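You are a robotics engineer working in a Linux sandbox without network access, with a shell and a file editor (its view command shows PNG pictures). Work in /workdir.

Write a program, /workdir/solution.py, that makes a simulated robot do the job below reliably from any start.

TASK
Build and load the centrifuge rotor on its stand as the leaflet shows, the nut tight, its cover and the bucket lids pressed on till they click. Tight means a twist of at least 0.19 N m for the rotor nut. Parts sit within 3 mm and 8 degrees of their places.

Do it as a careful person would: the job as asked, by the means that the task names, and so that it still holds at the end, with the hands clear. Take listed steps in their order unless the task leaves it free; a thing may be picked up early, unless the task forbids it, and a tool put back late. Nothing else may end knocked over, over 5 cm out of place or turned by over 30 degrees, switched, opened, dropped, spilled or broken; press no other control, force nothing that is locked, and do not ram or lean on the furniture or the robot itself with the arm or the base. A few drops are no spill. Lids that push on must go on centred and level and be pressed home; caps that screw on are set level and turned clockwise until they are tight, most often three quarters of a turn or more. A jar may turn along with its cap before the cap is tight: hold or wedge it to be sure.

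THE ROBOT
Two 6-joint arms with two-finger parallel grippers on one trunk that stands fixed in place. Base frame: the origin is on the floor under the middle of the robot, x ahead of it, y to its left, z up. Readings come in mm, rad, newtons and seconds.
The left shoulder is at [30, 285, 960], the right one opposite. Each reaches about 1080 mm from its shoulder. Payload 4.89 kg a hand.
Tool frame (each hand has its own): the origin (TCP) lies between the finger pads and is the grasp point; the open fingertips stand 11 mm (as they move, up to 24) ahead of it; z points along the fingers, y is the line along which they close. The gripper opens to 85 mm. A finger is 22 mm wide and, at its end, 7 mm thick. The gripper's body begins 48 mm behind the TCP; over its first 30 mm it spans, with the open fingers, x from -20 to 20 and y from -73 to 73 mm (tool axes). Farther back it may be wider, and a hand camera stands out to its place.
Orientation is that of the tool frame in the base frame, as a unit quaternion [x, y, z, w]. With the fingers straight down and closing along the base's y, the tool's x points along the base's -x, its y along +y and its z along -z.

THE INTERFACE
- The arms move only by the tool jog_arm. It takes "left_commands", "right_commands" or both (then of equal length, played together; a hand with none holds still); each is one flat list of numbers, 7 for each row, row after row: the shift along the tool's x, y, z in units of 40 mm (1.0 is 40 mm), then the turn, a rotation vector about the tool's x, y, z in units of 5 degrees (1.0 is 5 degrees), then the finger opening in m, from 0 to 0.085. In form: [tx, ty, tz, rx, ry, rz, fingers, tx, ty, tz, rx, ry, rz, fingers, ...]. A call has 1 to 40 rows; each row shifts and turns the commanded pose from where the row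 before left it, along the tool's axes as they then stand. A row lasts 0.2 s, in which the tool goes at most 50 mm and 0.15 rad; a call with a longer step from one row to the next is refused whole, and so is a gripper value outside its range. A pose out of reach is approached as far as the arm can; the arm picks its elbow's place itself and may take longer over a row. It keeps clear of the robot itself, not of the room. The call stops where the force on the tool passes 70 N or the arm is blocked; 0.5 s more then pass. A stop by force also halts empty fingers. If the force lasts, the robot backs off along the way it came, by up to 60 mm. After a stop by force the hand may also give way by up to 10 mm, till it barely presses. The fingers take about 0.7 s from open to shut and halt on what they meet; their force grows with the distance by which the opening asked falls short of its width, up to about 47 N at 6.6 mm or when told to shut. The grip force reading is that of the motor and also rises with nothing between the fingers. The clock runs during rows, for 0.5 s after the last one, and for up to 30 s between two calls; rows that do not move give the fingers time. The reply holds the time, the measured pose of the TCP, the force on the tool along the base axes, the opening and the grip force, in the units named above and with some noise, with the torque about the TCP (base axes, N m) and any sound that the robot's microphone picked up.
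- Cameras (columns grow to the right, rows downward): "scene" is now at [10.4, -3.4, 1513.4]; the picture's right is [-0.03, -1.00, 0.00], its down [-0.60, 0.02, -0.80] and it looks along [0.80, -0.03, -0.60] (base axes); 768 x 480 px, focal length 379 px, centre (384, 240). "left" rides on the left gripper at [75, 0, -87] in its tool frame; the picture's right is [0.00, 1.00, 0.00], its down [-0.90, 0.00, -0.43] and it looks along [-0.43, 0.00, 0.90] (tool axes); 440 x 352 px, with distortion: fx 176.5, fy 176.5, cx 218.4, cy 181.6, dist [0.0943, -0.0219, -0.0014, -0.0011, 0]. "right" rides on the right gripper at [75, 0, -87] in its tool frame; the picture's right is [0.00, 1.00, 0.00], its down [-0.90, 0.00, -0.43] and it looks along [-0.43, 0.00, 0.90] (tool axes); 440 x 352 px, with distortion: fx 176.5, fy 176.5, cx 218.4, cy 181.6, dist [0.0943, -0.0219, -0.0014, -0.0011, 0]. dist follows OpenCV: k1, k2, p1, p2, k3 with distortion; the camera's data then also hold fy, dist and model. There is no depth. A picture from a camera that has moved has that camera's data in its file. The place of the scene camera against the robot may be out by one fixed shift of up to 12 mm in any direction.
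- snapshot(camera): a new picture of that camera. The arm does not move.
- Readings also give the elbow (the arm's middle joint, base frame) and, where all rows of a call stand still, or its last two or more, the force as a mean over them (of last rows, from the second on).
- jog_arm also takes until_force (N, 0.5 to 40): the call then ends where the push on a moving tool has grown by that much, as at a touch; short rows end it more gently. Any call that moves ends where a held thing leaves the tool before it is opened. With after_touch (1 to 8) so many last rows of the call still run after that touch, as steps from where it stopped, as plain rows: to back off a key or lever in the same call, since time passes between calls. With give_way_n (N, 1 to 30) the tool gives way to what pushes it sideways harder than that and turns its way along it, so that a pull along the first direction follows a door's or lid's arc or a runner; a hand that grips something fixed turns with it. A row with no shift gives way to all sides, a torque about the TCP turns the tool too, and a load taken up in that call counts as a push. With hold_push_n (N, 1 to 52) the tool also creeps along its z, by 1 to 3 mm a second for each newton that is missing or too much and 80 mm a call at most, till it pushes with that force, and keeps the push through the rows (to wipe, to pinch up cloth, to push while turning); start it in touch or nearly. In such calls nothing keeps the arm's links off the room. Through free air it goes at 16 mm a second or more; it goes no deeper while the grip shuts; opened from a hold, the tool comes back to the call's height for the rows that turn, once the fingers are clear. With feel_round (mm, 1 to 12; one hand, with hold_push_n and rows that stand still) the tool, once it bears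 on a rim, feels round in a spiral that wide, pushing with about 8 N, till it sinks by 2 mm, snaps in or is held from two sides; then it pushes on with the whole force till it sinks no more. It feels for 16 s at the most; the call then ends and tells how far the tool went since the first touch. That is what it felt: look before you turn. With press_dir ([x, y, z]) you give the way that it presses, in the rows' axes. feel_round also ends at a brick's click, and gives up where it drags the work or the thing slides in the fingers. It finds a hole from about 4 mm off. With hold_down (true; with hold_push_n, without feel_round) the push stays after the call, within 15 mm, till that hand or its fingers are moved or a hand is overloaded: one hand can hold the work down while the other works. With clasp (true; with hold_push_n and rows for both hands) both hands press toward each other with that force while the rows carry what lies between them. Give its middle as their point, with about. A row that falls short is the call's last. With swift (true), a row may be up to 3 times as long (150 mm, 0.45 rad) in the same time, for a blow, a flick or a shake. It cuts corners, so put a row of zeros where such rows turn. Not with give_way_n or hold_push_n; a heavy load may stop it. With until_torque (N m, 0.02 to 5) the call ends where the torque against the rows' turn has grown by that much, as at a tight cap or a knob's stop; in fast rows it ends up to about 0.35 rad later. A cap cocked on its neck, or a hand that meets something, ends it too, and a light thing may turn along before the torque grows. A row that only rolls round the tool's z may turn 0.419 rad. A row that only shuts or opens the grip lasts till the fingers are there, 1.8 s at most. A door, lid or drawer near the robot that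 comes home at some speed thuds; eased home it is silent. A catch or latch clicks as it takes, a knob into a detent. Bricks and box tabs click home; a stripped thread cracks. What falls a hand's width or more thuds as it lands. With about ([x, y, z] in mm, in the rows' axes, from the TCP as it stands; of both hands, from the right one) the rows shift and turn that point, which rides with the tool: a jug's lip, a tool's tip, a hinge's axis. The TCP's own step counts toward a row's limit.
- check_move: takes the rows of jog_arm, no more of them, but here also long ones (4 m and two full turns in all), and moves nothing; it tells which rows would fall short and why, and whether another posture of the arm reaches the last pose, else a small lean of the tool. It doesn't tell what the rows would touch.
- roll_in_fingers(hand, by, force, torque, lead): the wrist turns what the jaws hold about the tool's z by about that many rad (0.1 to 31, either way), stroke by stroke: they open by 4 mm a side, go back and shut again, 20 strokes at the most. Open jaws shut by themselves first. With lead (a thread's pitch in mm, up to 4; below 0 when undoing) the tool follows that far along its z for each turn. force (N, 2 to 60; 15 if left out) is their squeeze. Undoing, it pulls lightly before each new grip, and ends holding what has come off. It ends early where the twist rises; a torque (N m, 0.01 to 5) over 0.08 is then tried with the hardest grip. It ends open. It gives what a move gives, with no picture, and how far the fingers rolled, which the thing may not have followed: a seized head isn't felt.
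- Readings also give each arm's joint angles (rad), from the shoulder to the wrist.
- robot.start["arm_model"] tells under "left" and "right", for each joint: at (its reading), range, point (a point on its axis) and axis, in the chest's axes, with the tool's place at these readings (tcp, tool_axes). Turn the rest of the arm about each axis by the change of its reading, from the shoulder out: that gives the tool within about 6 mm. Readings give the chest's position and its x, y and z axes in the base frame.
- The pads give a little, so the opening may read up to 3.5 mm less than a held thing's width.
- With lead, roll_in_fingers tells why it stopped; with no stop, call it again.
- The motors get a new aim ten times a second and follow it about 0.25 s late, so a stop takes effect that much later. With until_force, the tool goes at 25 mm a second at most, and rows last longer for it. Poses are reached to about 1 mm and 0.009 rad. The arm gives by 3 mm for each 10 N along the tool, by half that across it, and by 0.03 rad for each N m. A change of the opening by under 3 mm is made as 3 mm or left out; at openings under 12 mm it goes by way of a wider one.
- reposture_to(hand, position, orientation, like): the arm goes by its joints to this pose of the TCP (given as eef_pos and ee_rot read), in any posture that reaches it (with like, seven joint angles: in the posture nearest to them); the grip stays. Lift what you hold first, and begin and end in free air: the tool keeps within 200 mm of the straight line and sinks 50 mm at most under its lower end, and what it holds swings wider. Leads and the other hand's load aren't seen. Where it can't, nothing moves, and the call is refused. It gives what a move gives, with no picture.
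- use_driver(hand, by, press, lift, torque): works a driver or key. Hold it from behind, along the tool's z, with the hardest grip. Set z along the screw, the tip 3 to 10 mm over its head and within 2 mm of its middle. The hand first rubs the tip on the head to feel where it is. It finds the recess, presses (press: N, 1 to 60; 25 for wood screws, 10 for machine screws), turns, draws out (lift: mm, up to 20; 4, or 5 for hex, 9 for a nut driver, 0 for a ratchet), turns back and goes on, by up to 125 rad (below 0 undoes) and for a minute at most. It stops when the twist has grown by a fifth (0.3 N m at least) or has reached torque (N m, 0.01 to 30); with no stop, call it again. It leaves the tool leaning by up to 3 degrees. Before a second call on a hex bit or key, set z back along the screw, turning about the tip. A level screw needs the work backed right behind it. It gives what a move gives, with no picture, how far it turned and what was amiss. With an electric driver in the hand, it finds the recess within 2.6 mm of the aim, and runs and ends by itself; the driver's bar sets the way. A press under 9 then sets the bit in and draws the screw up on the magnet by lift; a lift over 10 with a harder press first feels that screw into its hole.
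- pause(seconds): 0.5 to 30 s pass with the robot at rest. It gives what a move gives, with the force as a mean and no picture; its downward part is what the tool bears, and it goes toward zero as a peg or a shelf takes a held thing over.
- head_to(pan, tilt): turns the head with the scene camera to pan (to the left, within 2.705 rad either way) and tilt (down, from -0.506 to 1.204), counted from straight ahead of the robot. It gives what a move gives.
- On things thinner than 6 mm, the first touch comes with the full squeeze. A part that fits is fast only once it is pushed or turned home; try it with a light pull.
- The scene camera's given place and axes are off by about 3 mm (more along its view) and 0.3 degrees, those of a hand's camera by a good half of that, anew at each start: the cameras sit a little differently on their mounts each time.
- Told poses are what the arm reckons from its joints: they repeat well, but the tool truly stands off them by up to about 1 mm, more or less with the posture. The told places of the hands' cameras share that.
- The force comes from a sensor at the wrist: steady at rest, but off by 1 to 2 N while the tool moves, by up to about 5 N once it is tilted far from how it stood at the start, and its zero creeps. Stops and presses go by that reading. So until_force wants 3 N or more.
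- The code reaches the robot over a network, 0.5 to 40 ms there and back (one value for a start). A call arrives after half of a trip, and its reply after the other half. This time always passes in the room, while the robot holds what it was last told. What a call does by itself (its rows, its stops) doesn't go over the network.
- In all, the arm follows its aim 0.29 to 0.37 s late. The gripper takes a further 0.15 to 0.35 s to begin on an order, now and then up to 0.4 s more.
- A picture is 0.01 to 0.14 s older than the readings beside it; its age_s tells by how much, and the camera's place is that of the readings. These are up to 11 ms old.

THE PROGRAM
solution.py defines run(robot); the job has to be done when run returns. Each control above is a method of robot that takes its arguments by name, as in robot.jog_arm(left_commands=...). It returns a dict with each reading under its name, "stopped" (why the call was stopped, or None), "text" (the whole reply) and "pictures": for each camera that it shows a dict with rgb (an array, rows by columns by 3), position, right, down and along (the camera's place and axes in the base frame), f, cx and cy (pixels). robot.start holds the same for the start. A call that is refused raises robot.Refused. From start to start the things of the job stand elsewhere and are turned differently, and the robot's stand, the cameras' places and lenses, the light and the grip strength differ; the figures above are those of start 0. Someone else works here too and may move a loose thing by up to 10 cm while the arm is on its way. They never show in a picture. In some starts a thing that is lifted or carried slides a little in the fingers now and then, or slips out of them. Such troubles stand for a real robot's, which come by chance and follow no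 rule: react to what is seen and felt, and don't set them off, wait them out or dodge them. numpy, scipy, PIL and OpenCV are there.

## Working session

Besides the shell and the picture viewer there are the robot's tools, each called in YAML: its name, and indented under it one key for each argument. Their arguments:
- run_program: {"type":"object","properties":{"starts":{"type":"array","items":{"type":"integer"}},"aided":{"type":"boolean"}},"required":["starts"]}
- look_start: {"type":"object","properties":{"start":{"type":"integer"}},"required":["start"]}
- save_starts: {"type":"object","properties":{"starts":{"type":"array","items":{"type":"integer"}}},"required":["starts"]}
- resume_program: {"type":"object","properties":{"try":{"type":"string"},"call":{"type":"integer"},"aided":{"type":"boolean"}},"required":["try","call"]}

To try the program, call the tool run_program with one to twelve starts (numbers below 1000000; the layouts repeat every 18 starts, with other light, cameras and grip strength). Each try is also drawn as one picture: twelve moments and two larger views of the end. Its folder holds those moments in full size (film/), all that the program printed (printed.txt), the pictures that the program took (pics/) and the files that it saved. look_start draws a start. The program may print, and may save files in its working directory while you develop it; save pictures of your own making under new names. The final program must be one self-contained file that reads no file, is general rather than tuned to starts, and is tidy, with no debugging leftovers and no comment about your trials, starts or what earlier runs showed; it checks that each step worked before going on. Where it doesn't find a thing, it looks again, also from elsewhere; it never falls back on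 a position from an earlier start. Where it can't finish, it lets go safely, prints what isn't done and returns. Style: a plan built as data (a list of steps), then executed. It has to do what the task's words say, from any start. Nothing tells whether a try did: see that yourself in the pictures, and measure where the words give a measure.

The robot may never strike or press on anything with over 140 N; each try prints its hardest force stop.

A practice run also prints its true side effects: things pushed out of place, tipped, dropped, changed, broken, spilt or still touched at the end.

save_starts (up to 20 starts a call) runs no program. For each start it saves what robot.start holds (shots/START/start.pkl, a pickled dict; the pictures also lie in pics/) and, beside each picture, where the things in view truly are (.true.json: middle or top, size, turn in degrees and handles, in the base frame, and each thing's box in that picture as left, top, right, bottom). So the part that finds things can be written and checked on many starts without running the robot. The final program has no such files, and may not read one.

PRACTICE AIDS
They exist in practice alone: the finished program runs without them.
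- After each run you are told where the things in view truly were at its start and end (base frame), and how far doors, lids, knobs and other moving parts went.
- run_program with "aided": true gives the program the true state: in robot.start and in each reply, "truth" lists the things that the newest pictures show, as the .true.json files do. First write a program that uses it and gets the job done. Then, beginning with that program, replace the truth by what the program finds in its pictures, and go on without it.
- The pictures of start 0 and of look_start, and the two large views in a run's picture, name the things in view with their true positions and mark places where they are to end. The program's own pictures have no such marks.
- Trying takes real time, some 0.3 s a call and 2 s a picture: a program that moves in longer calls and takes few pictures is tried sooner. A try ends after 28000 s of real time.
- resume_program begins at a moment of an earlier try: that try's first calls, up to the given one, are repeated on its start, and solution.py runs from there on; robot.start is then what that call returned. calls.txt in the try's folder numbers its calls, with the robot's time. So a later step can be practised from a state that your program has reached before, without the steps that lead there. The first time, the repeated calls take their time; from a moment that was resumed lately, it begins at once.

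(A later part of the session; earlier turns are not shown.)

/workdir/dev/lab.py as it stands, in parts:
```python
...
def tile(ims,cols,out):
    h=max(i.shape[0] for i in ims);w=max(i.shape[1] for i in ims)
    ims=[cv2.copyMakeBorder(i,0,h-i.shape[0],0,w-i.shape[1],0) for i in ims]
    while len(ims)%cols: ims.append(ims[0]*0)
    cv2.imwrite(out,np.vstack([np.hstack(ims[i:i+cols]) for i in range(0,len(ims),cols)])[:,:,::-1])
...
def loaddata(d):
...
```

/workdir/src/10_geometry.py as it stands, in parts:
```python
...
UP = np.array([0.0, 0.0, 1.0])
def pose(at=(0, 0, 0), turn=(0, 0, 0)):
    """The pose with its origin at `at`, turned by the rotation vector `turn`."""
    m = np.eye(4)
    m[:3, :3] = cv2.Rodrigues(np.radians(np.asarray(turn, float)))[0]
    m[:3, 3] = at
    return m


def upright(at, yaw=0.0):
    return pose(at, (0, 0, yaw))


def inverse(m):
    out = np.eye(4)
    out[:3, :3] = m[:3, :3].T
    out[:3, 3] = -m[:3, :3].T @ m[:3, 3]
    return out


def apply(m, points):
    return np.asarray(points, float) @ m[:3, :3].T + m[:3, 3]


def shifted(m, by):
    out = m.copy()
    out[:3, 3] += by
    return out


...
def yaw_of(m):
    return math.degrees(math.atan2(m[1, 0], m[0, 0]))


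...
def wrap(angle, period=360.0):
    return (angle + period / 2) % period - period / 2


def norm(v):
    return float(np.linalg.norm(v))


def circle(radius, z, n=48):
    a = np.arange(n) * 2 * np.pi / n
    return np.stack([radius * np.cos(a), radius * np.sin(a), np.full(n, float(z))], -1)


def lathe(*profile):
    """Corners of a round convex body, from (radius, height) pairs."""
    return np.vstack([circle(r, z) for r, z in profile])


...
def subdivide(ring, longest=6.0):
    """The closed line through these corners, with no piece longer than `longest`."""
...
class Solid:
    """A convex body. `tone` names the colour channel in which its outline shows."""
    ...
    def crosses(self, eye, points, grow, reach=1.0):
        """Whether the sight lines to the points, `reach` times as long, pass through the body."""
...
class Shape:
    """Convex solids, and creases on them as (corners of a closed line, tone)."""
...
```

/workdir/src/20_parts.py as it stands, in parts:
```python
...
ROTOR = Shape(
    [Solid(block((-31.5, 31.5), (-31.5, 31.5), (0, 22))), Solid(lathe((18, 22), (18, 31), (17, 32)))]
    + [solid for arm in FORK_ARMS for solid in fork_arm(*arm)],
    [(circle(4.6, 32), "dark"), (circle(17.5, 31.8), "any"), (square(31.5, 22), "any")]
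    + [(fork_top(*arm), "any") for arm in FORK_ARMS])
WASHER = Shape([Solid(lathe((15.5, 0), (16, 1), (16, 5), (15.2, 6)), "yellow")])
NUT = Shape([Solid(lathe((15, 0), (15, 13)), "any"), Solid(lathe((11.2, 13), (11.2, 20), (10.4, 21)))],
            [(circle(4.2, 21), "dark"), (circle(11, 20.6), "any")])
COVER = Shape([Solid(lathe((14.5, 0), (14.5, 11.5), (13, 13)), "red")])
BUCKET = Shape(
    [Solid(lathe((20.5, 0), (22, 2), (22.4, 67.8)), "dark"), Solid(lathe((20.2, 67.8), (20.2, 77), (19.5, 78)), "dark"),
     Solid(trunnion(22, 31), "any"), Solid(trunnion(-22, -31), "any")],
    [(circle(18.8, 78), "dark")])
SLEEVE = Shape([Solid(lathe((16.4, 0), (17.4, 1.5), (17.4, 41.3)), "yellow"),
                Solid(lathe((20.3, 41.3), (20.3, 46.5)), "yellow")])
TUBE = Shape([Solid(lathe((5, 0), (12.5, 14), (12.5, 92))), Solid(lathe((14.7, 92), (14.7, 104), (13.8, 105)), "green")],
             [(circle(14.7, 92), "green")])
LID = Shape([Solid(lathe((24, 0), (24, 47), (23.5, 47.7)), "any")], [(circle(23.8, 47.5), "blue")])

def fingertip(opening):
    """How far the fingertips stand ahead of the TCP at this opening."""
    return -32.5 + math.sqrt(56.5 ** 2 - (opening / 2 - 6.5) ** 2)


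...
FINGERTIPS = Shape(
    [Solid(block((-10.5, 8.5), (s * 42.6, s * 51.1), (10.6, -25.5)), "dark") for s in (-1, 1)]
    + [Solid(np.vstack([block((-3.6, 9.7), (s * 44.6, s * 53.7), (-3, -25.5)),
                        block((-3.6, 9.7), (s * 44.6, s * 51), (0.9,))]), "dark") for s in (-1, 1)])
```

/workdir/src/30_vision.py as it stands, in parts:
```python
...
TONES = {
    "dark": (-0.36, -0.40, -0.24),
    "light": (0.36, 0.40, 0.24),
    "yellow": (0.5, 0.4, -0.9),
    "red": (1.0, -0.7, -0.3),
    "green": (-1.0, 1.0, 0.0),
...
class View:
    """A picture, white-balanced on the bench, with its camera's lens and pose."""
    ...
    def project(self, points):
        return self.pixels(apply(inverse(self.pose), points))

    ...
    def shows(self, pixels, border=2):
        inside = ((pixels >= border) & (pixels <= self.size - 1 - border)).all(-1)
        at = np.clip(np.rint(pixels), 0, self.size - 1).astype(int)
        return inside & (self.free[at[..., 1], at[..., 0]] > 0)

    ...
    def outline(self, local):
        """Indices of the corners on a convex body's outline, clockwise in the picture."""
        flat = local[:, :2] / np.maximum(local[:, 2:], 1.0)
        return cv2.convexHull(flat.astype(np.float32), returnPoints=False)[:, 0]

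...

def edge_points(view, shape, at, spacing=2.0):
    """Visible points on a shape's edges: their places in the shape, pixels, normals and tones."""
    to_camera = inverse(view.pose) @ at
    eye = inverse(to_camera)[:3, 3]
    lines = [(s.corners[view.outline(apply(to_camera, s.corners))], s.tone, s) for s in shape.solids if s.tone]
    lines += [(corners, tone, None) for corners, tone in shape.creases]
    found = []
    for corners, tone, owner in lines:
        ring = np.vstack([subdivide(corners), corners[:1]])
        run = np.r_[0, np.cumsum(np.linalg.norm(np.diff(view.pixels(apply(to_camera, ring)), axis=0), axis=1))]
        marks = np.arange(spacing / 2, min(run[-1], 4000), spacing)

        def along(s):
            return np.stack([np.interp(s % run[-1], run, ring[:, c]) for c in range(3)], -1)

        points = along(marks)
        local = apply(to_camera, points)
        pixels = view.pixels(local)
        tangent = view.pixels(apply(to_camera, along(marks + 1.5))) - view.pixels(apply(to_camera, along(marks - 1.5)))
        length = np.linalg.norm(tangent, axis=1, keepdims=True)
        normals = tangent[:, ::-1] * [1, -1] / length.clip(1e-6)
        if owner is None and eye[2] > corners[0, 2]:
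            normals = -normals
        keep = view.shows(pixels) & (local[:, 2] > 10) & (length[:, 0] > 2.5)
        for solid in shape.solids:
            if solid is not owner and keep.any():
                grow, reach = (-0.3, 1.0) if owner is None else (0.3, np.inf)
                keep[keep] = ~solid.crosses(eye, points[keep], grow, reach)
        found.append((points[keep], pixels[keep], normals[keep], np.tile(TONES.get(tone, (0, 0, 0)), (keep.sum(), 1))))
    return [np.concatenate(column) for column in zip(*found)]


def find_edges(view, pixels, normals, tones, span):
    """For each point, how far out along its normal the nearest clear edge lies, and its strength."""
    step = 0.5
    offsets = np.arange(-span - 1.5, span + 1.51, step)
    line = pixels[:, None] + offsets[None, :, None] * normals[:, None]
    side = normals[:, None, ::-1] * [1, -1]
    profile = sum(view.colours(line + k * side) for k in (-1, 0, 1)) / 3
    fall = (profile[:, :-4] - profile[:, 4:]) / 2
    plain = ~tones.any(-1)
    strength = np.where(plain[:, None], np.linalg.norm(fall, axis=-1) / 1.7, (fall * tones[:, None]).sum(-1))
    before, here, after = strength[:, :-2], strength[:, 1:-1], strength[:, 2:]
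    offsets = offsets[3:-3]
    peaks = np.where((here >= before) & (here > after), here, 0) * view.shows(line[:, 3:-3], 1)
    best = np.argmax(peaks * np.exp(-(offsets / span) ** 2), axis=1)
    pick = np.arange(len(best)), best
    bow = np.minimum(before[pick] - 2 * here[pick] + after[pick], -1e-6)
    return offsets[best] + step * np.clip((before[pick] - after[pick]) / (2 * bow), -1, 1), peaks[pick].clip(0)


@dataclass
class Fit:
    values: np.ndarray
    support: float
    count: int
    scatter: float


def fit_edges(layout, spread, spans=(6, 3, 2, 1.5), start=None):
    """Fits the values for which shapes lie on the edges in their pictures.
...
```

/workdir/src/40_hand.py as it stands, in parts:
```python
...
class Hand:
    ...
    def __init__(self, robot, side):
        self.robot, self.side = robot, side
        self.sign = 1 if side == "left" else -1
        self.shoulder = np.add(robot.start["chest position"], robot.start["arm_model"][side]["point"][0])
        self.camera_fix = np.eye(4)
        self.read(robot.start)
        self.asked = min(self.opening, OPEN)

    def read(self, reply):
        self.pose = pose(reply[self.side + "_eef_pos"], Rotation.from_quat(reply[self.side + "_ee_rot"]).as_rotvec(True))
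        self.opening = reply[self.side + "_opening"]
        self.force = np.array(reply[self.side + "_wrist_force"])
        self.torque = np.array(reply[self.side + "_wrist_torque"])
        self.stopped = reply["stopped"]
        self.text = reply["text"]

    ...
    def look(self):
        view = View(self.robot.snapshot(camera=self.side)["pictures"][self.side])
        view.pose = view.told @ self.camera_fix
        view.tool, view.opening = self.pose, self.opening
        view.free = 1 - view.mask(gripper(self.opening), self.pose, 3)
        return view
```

```bash
cd /workdir; python3 - <<'EOF'
s=open('src/30_vision.py').read()
a=s.index('def edge_points'); b=s.index('def find_edges')
s=s[:a]+'''def edge_points(view, shape, at, spacing=2.0):
    """Visible points on a shape's edges: their places in the shape, pixels, normals and tones."""
    to_camera = inverse(view.pose) @ at
    eye = inverse(to_camera)[:3, 3]
    lines = [(s.corners[view.outline(apply(to_camera, s.corners))], s.tone, k)
             for k, s in enumerate(shape.solids) if s.tone]
    lines += [(corners[::-1] if eye[2] > corners[0, 2] else corners, tone, -1) for corners, tone in shape.creases]
    found = []
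    for corners, tone, owner in lines:
        ring = np.vstack([subdivide(corners), corners[:1]])
        run = np.r_[0, np.cumsum(np.linalg.norm(np.diff(view.pixels(apply(to_camera, ring)), axis=0), axis=1))]
        marks = (np.arange(spacing / 2, min(run[-1], 4000), spacing) + np.array([[0], [-1.5], [1.5]])) % max(run[-1], 1)
        points = np.stack([np.interp(marks, run, ring[:, c]) for c in range(3)], -1)
        found.append((points, np.tile([*TONES.get(tone, (0, 0, 0)), owner], (1, marks.shape[1], 1))))
    points, tags = (np.concatenate(column, axis=1) for column in zip(*found))
    local = apply(to_camera, points)
    pixels = view.pixels(local)
    tangent = pixels[2] - pixels[1]
    length = np.linalg.norm(tangent, axis=1)
    normals = tangent[:, ::-1] * [1, -1] / length.clip(1e-6)[:, None]
    points, pixels, tones, owners = points[0], pixels[0], tags[0, :, :3], tags[0, :, 3]
    keep = view.shows(pixels) & (local[0, :, 2] > 10) & (length > 2.5)
    for k, solid in enumerate(shape.solids):
        for rival, grow, reach in ((owners < 0, -0.3, 1.0), ((owners >= 0) & (owners != k), 0.3, np.inf)):
            test = keep & rival
            if test.any():
                keep[test] = ~solid.crosses(eye, points[test], grow, reach)
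    return points[keep], pixels[keep], normals[keep], tones[keep]


'''+s[b:]
s=s.replace('''@dataclass
class Fit:
    values: np.ndarray
    support: float
    count: int
    scatter: float
''','''@dataclass
class Fit:
    """Fitted values, the share of edge points that bear them out, and how many points there were."""
    values: np.ndarray
    support: float
    count: int
    scatter: float
''')
s+='''

def best_shift(view, shape, at, shifts):
    """Of these shifts of a shape, the one that lays its edges on the strongest edges in the picture."""
    points, _, normals, tones = edge_points(view, shape, at, 3.0)
    if not len(points):
        return shifts[0] * 0, 0.0
    pixels = view.project(apply(at, points)[None] + shifts[:, None])
    fall = (view.colours(pixels - normals) - view.colours(pixels + normals)) / 2
    strength = np.where(tones.any(-1), (fall * tones).sum(-1), np.linalg.norm(fall, axis=-1) / 1.7)
    scores = (np.tanh(strength / 0.06) * view.shows(pixels)).mean(-1)
    return shifts[np.argmax(scores)], float(scores.max())


def grid(*spans):
    """All shifts on a grid, from one (half width, step) for each axis."""
    axes = [np.arange(-half, half + step / 2, step) for half, step in spans]
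    return np.stack(np.meshgrid(*axes, indexing="ij"), -1).reshape(-1, len(axes))


def from_above(view, centre, half, scale):
    """The picture laid out on the level plane through `centre`: colours, what is seen, and places."""
    steps = np.arange(-half, half + scale / 2, scale)
    places = centre + np.stack(np.meshgrid(steps, steps, [0.0], indexing="ij"), -1)[:, :, 0]
    local = apply(inverse(view.pose), places)
    pixels = view.pixels(local)
    seen = view.shows(pixels, 1) & (local[..., 2] > 20)
    maps = pixels.astype(np.float32)
    return cv2.remap(view.smooth, maps[..., 0], maps[..., 1], cv2.INTER_LINEAR), seen, places


def spots(view, mark, centre, half, most=8):
    """Places where a round mark stands out from the ring around it, the clearest first."""
    tone, inner, outer, around = mark
    scale = max(1.0, outer / 8)
    colours, seen, places = from_above(view, centre, half, scale)
    channel = (colours @ np.float32(TONES[tone])) * seen
    n = math.ceil(around / scale)
    radius = np.hypot(*np.mgrid[-n:n + 1, -n:n + 1]) * scale
    means = []
    for kernel in ((radius >= inner) & (radius < outer), (radius > outer + 1) & (radius <= around)):
        kernel = np.float32(kernel) / kernel.sum()
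        share = cv2.filter2D(np.float32(seen), -1, kernel, borderType=cv2.BORDER_CONSTANT)
        means.append(np.where(share > 0.6, cv2.filter2D(channel, -1, kernel) / share.clip(0.1), np.nan))
    contrast = np.nan_to_num(means[0] - means[1]).astype(np.float32)
    peaks = (contrast >= cv2.dilate(contrast, np.ones((2 * n + 1,) * 2))) & (contrast > 0.04)
    return places[peaks][np.argsort(-contrast[peaks])[:most]]
'''
open('src/30_vision.py','w').write(s)

s=open('src/40_hand.py').read()
s=s.replace('''        self.camera_fix = np.eye(4)
        self.read(robot.start)
''','''        self.read(robot.start)
        self.mount = inverse(self.pose) @ View(robot.start["pictures"][side]).pose
''').replace("view.pose = view.told @ self.camera_fix","view.pose = self.pose @ self.mount")
open('src/40_hand.py','w').write(s)

s=open('src/20_parts.py').read()
s=s.replace('''def fingertip(opening):''','''@dataclass(frozen=True)
class Kind:
    name: str
    shape: Shape
    count: int
    side: str           # the hand that is nearer to it
    mark: tuple         # round mark on top that gives it away: tone, inner and outer radius, radius around
    colour: tuple       # tone and least value of that tone on the mark
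    width: float        # between the finger pads
    grip_height: float  # of the fingertips over its foot
    leans: tuple        # that the tool may have
    seat: float         # height of its foot over the stand's foot, when fitted
    entry: float        # how far above that it begins to go in
    period: float = 0   # turn after which it looks the same; 0 if it is round
    raised: float = 0   # height of its foot over the bench, when loose
    clicks: bool = False

    @property
    def height(self):
        return self.shape.corners[:, 2].max()


STEEP, LEANING = (0, 3, 6, 10), (12, 16, 20, 24, 28, 32)
KINDS = {kind.name: kind for kind in (
    Kind("rotor", ROTOR, 1, "left", ("dark", 0, 4.6, 10), ("dark", -0.65), 63, 4, STEEP, 66, 48, period=90),
    Kind("washer", WASHER, 1, "left", ("yellow", 6, 15, 22), ("yellow", 0.04), 32, 0.8, STEEP, 98, 16),
    Kind("nut", NUT, 1, "left", ("dark", 0, 4.2, 9), ("dark", -0.65), 30, 2.5, STEEP, 104, 10),
    Kind("cover", COVER, 1, "left", ("red", 0, 14, 20), ("red", 0.2), 29, 3, STEEP, 117, 8, clicks=True),
    Kind("bucket", BUCKET, 4, "right", ("dark", 0, 18, 27), ("dark", -0.3), 40.4, 68.8, LEANING, 23, 65, period=180),
    Kind("sleeve", SLEEVE, 4, "right", ("yellow", 15, 20, 27), ("yellow", 0.25), 40.6, 38.5, LEANING, 59.7, 41.3),
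    Kind("tube", TUBE, 4, "left", ("green", 0, 14, 20), ("green", 0.1), 29.4, 88, LEANING, 27, 79, raised=4),
    Kind("lid", LID, 4, "right", ("blue", 0, 23, 31), ("blue", 0.05), 48, 22, LEANING, 91, 41, clicks=True),
)}
FORK_RADIUS = 65.0


def fingertip(opening):''')
open('src/20_parts.py','w').write(s)
EOF
cat > src/35_finding.py <<'EOF'


# ------------------------------------------------------------ finding things

@dataclass
class Sighting:
    pose: np.ndarray
    support: float
    count: int


def fit_standing(view, kind, guess):
    """Fits a part that stands upright near the guessed pose."""
    def place(v):
        return shifted(guess, v[:3]) @ pose(turn=(0, 0, v[3]))

    fit = fit_edges(lambda v: [(view, view.pose, kind.shape, place(v))], [8, 8, 0.4, 10 if kind.period else 1e-3],
                    (3, 2, 1.5))
    return Sighting(place(fit.values), fit.support, fit.count)


def has_colour(view, kind, at):
    _, inner, outer, _ = kind.mark
    tone, least = kind.colour
    pixels = view.project(apply(at, circle((inner + outer) / 2, kind.height, 24)))
    pixels = pixels[view.shows(pixels, 1)]
    return len(pixels) >= 10 and np.median(view.colours(pixels) @ TONES[tone]) > least


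def best_yaw(view, kind, at):
    """The turn about the upright at which a rotor's arms or a bucket's pins fit the picture."""
    shape = PINS if kind.shape is BUCKET else kind.shape
    still = np.zeros((1, 3))
    yaws = np.arange(0, kind.period, 2.0 if kind.shape is ROTOR else 3.0)
    return max(yaws, key=lambda yaw: best_shift(view, shape, upright(at, yaw), still)[1])


def find_parts(view, kind, centre, half):
    """Parts of this kind that stand on the bench within `half` of `centre`, the surest first."""
    found = []
    for top in spots(view, kind.mark, centre + UP * (kind.raised + kind.height), half, kind.count + 4):
        guess = upright(top - UP * kind.height)
        if not has_colour(view, kind, guess):
            continue
        if kind.shape is not ROTOR:
            guess = shifted(guess, best_shift(view, kind.shape, guess, grid((8, 1), (8, 1), (0, 1)))[0])
        if kind.period:
            guess = upright(guess[:3, 3], best_yaw(view, kind, guess[:3, 3]))
        sighting = fit_standing(view, kind, guess)
        if sighting.count >= 12 and has_colour(view, kind, sighting.pose):
            found.append(sighting)
    return sorted(found, key=lambda s: -s.support)
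EOF
python3 - <<'EOF'
s=open('/workdir/src/20_parts.py').read()
s=s.replace('''SLEEVE = Shape(''','''PINS = Shape([Solid(lathe((22.4, 0), (22.4, 67.8))), Solid(lathe((20.2, 67.8), (20.2, 78)))] + BUCKET.solids[2:])
SLEEVE = Shape(''')
open('/workdir/src/20_parts.py','w').write(s)
EOF
cat >> dev/lab.py <<'EOF'
NAMES={'rotor':'centrifuge rotor','washer':'clamp washer','nut':'rotor nut','cover':'nut cover','bucket':'rotor bucket','sleeve':'tube sleeve','tube':'crude oil tube','lid':'bucket lid'}
def remount(V,names):
    v=V[names[0]]; m0=inverse(v.tool)@v.told
    import copy
    w=copy.copy(v); w.free=np.zeros_like(v.free); w.free[200:252]=1; w.pose=m0
    sh,_=best_shift(w,FINGERTIPS,np.eye(4),grid((6,.75),(6,.75),(6,1.5)))
    m0=shifted(m0,-sh)
    f=fit_edges(lambda x:[(w,shifted(m0,x),FINGERTIPS,np.eye(4))],[3,3,3],(3,2,1.5))
    for k in names: V[k].pose=V[k].tool@shifted(m0,f.values)
    return f
EOF
cat > tmp/det.py <<'EOF'
import sys,copy,time; sys.path.insert(0,'dev')
from lab import *
import collections
T=collections.defaultdict(list);F=collections.defaultdict(list)
for d in sys.argv[1:]:
    V,truth=loaddata(d)
    Ln=[k for k in V if 'L' in k or any(n in k for n in('centri','washer','nut','oil'))]; Rn=[k for k in V if k not in Ln and k!='scene']
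    print(d,remount(V,['survL0']+Ln).support,remount(V,['survR0']+Rn).support)
    for k,v in V.items():
        if not k.startswith(('surv','hover')): continue
        for n,kind in KINDS.items():
            if k.startswith('hover') and NAMES[n].replace(' ','_') not in k: continue
            t0=time.time()
            c=v.tool[:3,3]*[1,1,0]+[0,0,900]
            for s in find_parts(v,kind,c,330 if k.startswith('surv') else 40):
                ts=[t for t in truth if t['name']==NAMES[n]]
                t=min(ts,key=lambda t:norm(s.pose[:2,3]-t['centre'][:2])); e=s.pose[:2,3]-t['centre'][:2]
                if norm(e)<8:
                    ye=wrap(yaw_of(s.pose)-t['yaw'],kind.period) if kind.period else 0
                    T[n,k[:4]].append((s.support,norm(e),abs(ye),s.count))
                    if k[0]=='h': print('  ',k,e,round(ye,1),round(s.support,2),s.count,round(time.time()-t0,2))
                else: F[n,k[:4]].append((round(s.support,2),s.count,d[-7:],k,s.pose[:2,3].round()))
for key in sorted(T):
    a=np.array(T[key]); print(key,len(a),'support',np.percentile(a[:,0],[0,10,50]),'err',np.percentile(a[:,1],[50,100]),'yaw',np.percentile(a[:,2],[50,90,100]),'n',a[:,3].min(),'false',len(F[key]),sorted(F[key],key=lambda f:-f[0])[:2])
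EOF
time python3 tmp/det.py runs/006_start*
```

```text
runs/006_start13 0.9836065573770492 0.9203539823008849Traceback (most recent call last):
  File "/workdir/tmp/det.py", line 17, in <module>
    t=min(ts,key=lambda t:norm(s.pose[:2,3]-t['centre'][:2])); e=s.pose[:2,3]-t['centre'][:2]
ValueError: min() iterable argument is empty

real	0m1.759s
user	0m1.792s
sys	0m0.107s
```

```bash
cd /workdir && ls -la . src dev tmp runs && wc -l src/* dev/* && cat src/10_geometry.py src/20_parts.py
```

```text
.:
total 60
drwxr-xr-x  9 agent agent  4096 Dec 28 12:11 .
drwxr-xr-x 22 root  root   4096 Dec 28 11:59 ..
drwxr-xr-x  2 agent agent  4096 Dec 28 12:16 dev
drwxr-xr-x  2 agent agent  4096 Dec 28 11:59 pics
drwxr-xr-x  9 agent agent  4096 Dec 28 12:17 runs
drwxr-xr-x 20 agent agent  4096 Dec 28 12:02 shots
-rw-r--r--  1 agent agent 23559 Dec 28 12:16 solution.py
drwxr-xr-x  2 agent agent  4096 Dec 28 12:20 src
drwxr-xr-x  3 agent agent  4096 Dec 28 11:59 start0
drwxr-xr-x  2 agent agent  4096 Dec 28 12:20 tmp

dev:
total 40
drwxr-xr-x 2 agent agent 4096 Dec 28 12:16 .
drwxr-xr-x 9 agent agent 4096 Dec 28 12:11 ..
-rw-r--r-- 1 agent agent 3037 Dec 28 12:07 base.py
-rw-r--r-- 1 agent agent 2056 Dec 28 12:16 collect.py
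-rw-r--r-- 1 agent agent  810 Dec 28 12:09 crop.py
-rw-r--r-- 1 agent agent 4635 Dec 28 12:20 lab.py
-rw-r--r-- 1 agent agent  907 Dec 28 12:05 mont.py
-rw-r--r-- 1 agent agent  602 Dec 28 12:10 tri.py
-rw-r--r-- 1 agent agent 1475 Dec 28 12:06 vt.py

runs:
total 36
drwxr-xr-x 9 agent agent 4096 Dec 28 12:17 .
drwxr-xr-x 9 agent agent 4096 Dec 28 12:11 ..
drwxr-xr-x 3 agent agent 4096 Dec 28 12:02 002_start1
drwxr-xr-x 4 agent agent 4096 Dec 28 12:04 003_start0
drwxr-xr-x 4 agent agent 4096 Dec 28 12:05 004_start0
drwxr-xr-x 4 agent agent 4096 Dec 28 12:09 005_start0
drwxr-xr-x 4 agent agent 4096 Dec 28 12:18 006_start13
drwxr-xr-x 4 agent agent 4096 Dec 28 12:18 006_start2
drwxr-xr-x 4 agent agent 4096 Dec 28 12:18 006_start7

src:
total 44
drwxr-xr-x 2 agent agent  4096 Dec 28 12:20 .
drwxr-xr-x 9 agent agent  4096 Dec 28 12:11 ..
-rw-r--r-- 1 agent agent  3945 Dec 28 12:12 10_geometry.py
-rw-r--r-- 1 agent agent  6073 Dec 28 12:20 20_parts.py
-rw-r--r-- 1 agent agent 11477 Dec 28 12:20 30_vision.py
-rw-r--r-- 1 agent agent  2082 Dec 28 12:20 35_finding.py
-rw-r--r-- 1 agent agent  4676 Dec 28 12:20 40_hand.py

tmp:
total 3780
drwxr-xr-x 2 agent agent    4096 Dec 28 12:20 .
drwxr-xr-x 9 agent agent    4096 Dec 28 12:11 ..
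-rw-r--r-- 1 agent agent  822409 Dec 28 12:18 a.png
-rw-r--r-- 1 agent agent  878481 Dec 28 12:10 b.png
-rw-r--r-- 1 agent agent 2146831 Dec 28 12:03 c.png
-rw-r--r-- 1 agent agent    1598 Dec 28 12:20 det.py
-rw-r--r-- 1 agent agent    1651 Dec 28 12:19 t.py
  125 src/10_geometry.py
  116 src/20_parts.py
  229 src/30_vision.py
   52 src/35_finding.py
  102 src/40_hand.py
   66 dev/base.py
   33 dev/collect.py
   14 dev/crop.py
   79 dev/lab.py
   19 dev/mont.py
   11 dev/tri.py
   30 dev/vt.py
  876 total
import math
from dataclasses import dataclass

import cv2
import numpy as np
from scipy.ndimage import map_coordinates
from scipy.spatial import ConvexHull
from scipy.spatial.transform import Rotation

# ------------------------------------------------------------------ geometry
# Lengths are in mm and angles in degrees. A pose is a 4 x 4 matrix.

UP = np.array([0.0, 0.0, 1.0])


def pose(at=(0, 0, 0), turn=(0, 0, 0)):
    """The pose with its origin at `at`, turned by the rotation vector `turn`."""
    m = np.eye(4)
    m[:3, :3] = cv2.Rodrigues(np.radians(np.asarray(turn, float)))[0]
    m[:3, 3] = at
    return m


def upright(at, yaw=0.0):
    return pose(at, (0, 0, yaw))


def inverse(m):
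    out = np.eye(4)
    out[:3, :3] = m[:3, :3].T
    out[:3, 3] = -m[:3, :3].T @ m[:3, 3]
    return out


def apply(m, points):
    return np.asarray(points, float) @ m[:3, :3].T + m[:3, 3]


def shifted(m, by):
    out = m.copy()
    out[:3, 3] += by
    return out


def turn_between(a, b):
    """The rotation vector, in a's axes, that turns pose a into pose b."""
    return Rotation.from_matrix(a[:3, :3].T @ b[:3, :3]).as_rotvec(degrees=True)


def yaw_of(m):
    return math.degrees(math.atan2(m[1, 0], m[0, 0]))


def tilt_of(m):
    return math.degrees(math.acos(np.clip(m[2, 2], -1, 1)))


def wrap(angle, period=360.0):
    return (angle + period / 2) % period - period / 2


def norm(v):
    return float(np.linalg.norm(v))


def circle(radius, z, n=48):
    a = np.arange(n) * 2 * np.pi / n
    return np.stack([radius * np.cos(a), radius * np.sin(a), np.full(n, float(z))], -1)


def lathe(*profile):
    """Corners of a round convex body, from (radius, height) pairs."""
    return np.vstack([circle(r, z) for r, z in profile])


def block(xs, ys, zs):
    return np.array([[x, y, z] for x in xs for y in ys for z in zs], float)


def subdivide(ring, longest=6.0):
    """The closed line through these corners, with no piece longer than `longest`."""
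    sides = np.roll(ring, -1, 0) - ring
    pieces = np.ceil(np.linalg.norm(sides, axis=1) / longest).clip(1).astype(int)
    which = np.repeat(np.arange(len(ring)), pieces)
    share = (np.arange(len(which)) - (np.cumsum(pieces) - pieces)[which]) / pieces[which]
    return ring[which] + sides[which] * share[:, None]


class Solid:
    """A convex body. `tone` names the colour channel in which its outline shows."""

    def __init__(self, corners, tone=None):
        self.corners = np.asarray(corners, float)
        self.tone = tone
        self.planes = np.unique(ConvexHull(self.corners).equations.round(4), axis=0)
        self.middle = (self.corners.min(0) + self.corners.max(0)) / 2
        self.radius = np.linalg.norm(self.corners - self.middle, axis=1).max()

    def depth(self, points):
        """How far outside the body the points lie; below zero inside."""
        return (points @ self.planes[:, :3].T + self.planes[:, 3]).max(-1)

    def crosses(self, eye, points, grow, reach=1.0):
        """Whether the sight lines to the points, `reach` times as long, pass through the body."""
        start = self.planes[:, :3] @ eye + self.planes[:, 3] - grow
        rate = (points - eye) @ self.planes[:, :3].T
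        rate[np.abs(rate) < 1e-9] = 1e-9
        t = -start / rate
        enter = np.where(rate < 0, t, 0).max(-1)
        leave = np.where(rate > 0, t, np.inf).min(-1)
        return enter < np.minimum(leave, reach)


class Shape:
    """Convex solids, and creases on them as (corners of a closed line, tone)."""

    def __init__(self, solids, creases=()):
        self.solids = list(solids)
        self.creases = list(creases)
        self.corners = np.vstack([s.corners for s in self.solids])
        self.middle = (self.corners.min(0) + self.corners.max(0)) / 2
        self.radius = np.linalg.norm(self.corners - self.middle, axis=1).max()

    def depth(self, points):
        return np.min([s.depth(points) for s in self.solids], axis=0)


# --------------------------------------------------------------------- parts
# A part's frame has its origin in the middle of its foot and z along its axis.

def trunnion(y0, y1):
    return np.vstack([circle(3.5, y, 16)[:, [0, 2, 1]] + [0, 0, PIN_HEIGHT] for y in (y0, y1)])


def fork_arm(side, quarter):
    """One arm of a rotor fork, as the solids before and behind its notch."""
    ys = (side * 23.5, side * 31.5)
    turn = upright((0, 0, 0), 90 * quarter)
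    pieces = [block((31.5, 59), ys, (0, 22)),
              block((59, 72), ys, (0, 10)),
              np.vstack([block((70.5, 82), ys, (5, 18)), block((73, 77), ys, (0, 22))])]
    return [Solid(apply(turn, piece)) for piece in pieces]


def fork_top(side, quarter):
    y0, y1 = sorted((side * 23.5, side * 31.5))
    return apply(upright((0, 0, 0), 90 * quarter), [[31.5, y0, 22], [58.5, y0, 22], [58.5, y1, 22], [31.5, y1, 22]])


def square(half, z):
    return np.array([[half, half, z], [-half, half, z], [-half, -half, z], [half, -half, z]], float)


PIN_HEIGHT = 56.4
FORK_ARMS = [(side, quarter) for side in (-1, 1) for quarter in range(4)]

STAND = Shape(
    [Solid(np.vstack([square(80.3, 0), square(80.3, 8), square(79.3, 9)]), "dark"),
     Solid(lathe((22.2, 9), (22.2, 15))), Solid(lathe((14.2, 9), (14.2, 66))),
     Solid(block((-7, 7), (-7, 7), (66, 80))), Solid(lathe((4, 66), (4, 113), (3, 114)), "any")],
    [(circle(22.2, 15.2), "light"), (circle(14.2, 66), "any")])
ROTOR = Shape(
    [Solid(block((-31.5, 31.5), (-31.5, 31.5), (0, 22))), Solid(lathe((18, 22), (18, 31), (17, 32)))]
    + [solid for arm in FORK_ARMS for solid in fork_arm(*arm)],
    [(circle(4.6, 32), "dark"), (circle(17.5, 31.8), "any"), (square(31.5, 22), "any")]
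    + [(fork_top(*arm), "any") for arm in FORK_ARMS])
WASHER = Shape([Solid(lathe((15.5, 0), (16, 1), (16, 5), (15.2, 6)), "yellow")])
NUT = Shape([Solid(lathe((15, 0), (15, 13)), "any"), Solid(lathe((11.2, 13), (11.2, 20), (10.4, 21)))],
            [(circle(4.2, 21), "dark"), (circle(11, 20.6), "any")])
COVER = Shape([Solid(lathe((14.5, 0), (14.5, 11.5), (13, 13)), "red")])
BUCKET = Shape(
    [Solid(lathe((20.5, 0), (22, 2), (22.4, 67.8)), "dark"), Solid(lathe((20.2, 67.8), (20.2, 77), (19.5, 78)), "dark"),
     Solid(trunnion(22, 31), "any"), Solid(trunnion(-22, -31), "any")],
    [(circle(18.8, 78), "dark")])
PINS = Shape([Solid(lathe((22.4, 0), (22.4, 67.8))), Solid(lathe((20.2, 67.8), (20.2, 78)))] + BUCKET.solids[2:])
SLEEVE = Shape([Solid(lathe((16.4, 0), (17.4, 1.5), (17.4, 41.3)), "yellow"),
                Solid(lathe((20.3, 41.3), (20.3, 46.5)), "yellow")])
TUBE = Shape([Solid(lathe((5, 0), (12.5, 14), (12.5, 92))), Solid(lathe((14.7, 92), (14.7, 104), (13.8, 105)), "green")],
             [(circle(14.7, 92), "green")])
LID = Shape([Solid(lathe((24, 0), (24, 47), (23.5, 47.7)), "any")], [(circle(23.8, 47.5), "blue")])


@dataclass(frozen=True)
class Kind:
    name: str
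    shape: Shape
    count: int
    side: str           # the hand that is nearer to it
    mark: tuple         # round mark on top that gives it away: tone, inner and outer radius, radius around
    colour: tuple       # tone and least value of that tone on the mark
    width: float        # between the finger pads
    grip_height: float  # of the fingertips over its foot
    leans: tuple        # that the tool may have
    seat: float         # height of its foot over the stand's foot, when fitted
    entry: float        # how far above that it begins to go in
    period: float = 0   # turn after which it looks the same; 0 if it is round
    raised: float = 0   # height of its foot over the bench, when loose
    clicks: bool = False

    @property
    def height(self):
        return self.shape.corners[:, 2].max()


STEEP, LEANING = (0, 3, 6, 10), (12, 16, 20, 24, 28, 32)
KINDS = {kind.name: kind for kind in (
    Kind("rotor", ROTOR, 1, "left", ("dark", 0, 4.6, 10), ("dark", -0.65), 63, 4, STEEP, 66, 48, period=90),
    Kind("washer", WASHER, 1, "left", ("yellow", 6, 15, 22), ("yellow", 0.04), 32, 0.8, STEEP, 98, 16),
    Kind("nut", NUT, 1, "left", ("dark", 0, 4.2, 9), ("dark", -0.65), 30, 2.5, STEEP, 104, 10),
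    Kind("cover", COVER, 1, "left", ("red", 0, 14, 20), ("red", 0.2), 29, 3, STEEP, 117, 8, clicks=True),
    Kind("bucket", BUCKET, 4, "right", ("dark", 0, 18, 27), ("dark", -0.3), 40.4, 68.8, LEANING, 23, 65, period=180),
    Kind("sleeve", SLEEVE, 4, "right", ("yellow", 15, 20, 27), ("yellow", 0.25), 40.6, 38.5, LEANING, 59.7, 41.3),
    Kind("tube", TUBE, 4, "left", ("green", 0, 14, 20), ("green", 0.1), 29.4, 88, LEANING, 27, 79, raised=4),
    Kind("lid", LID, 4, "right", ("blue", 0, 23, 31), ("blue", 0.05), 48, 22, LEANING, 91, 41, clicks=True),
)}
FORK_RADIUS = 65.0


def fingertip(opening):
    """How far the fingertips stand ahead of the TCP at this opening."""
    return -32.5 + math.sqrt(56.5 ** 2 - (opening / 2 - 6.5) ** 2)


def gripper(opening):
    half, tip = opening / 2, fingertip(opening)
    solids = [Solid(block((-22, 22), (-38, 38), (-90, -48))), Solid(lathe((38, -242), (38, -62))),
              Solid(block((30, 100), (-20, 20), (-135, -90)))]
    for s in (-1, 1):
        solids += [Solid(block((-11, 11), (s * half, s * (half + 8)), (tip, tip - 38))),
                   Solid(np.vstack([block((-8, 8), (s * half, s * (half + 11)), (tip - 10,)),
                                    block((-8, 8), (s * half, s * (half + 15)), (tip - 38,))])),
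                   Solid(np.vstack([block((-19, 19), (s * (half + 2), s * (half + 16)), (tip - 36,)),
                                    block((-19, 19), (s * (half + 2), s * (half + 30)), (tip - 52,)),
                                    block((-19, 19), (s * 12, s * max(half + 30, 52)), (-75,))]))]
    return Shape(solids)


FINGERTIPS = Shape(
    [Solid(block((-10.5, 8.5), (s * 42.6, s * 51.1), (10.6, -25.5)), "dark") for s in (-1, 1)]
    + [Solid(np.vstack([block((-3.6, 9.7), (s * 44.6, s * 53.7), (-3, -25.5)),
                        block((-3.6, 9.7), (s * 44.6, s * 51), (0.9,))]), "dark") for s in (-1, 1)])
```

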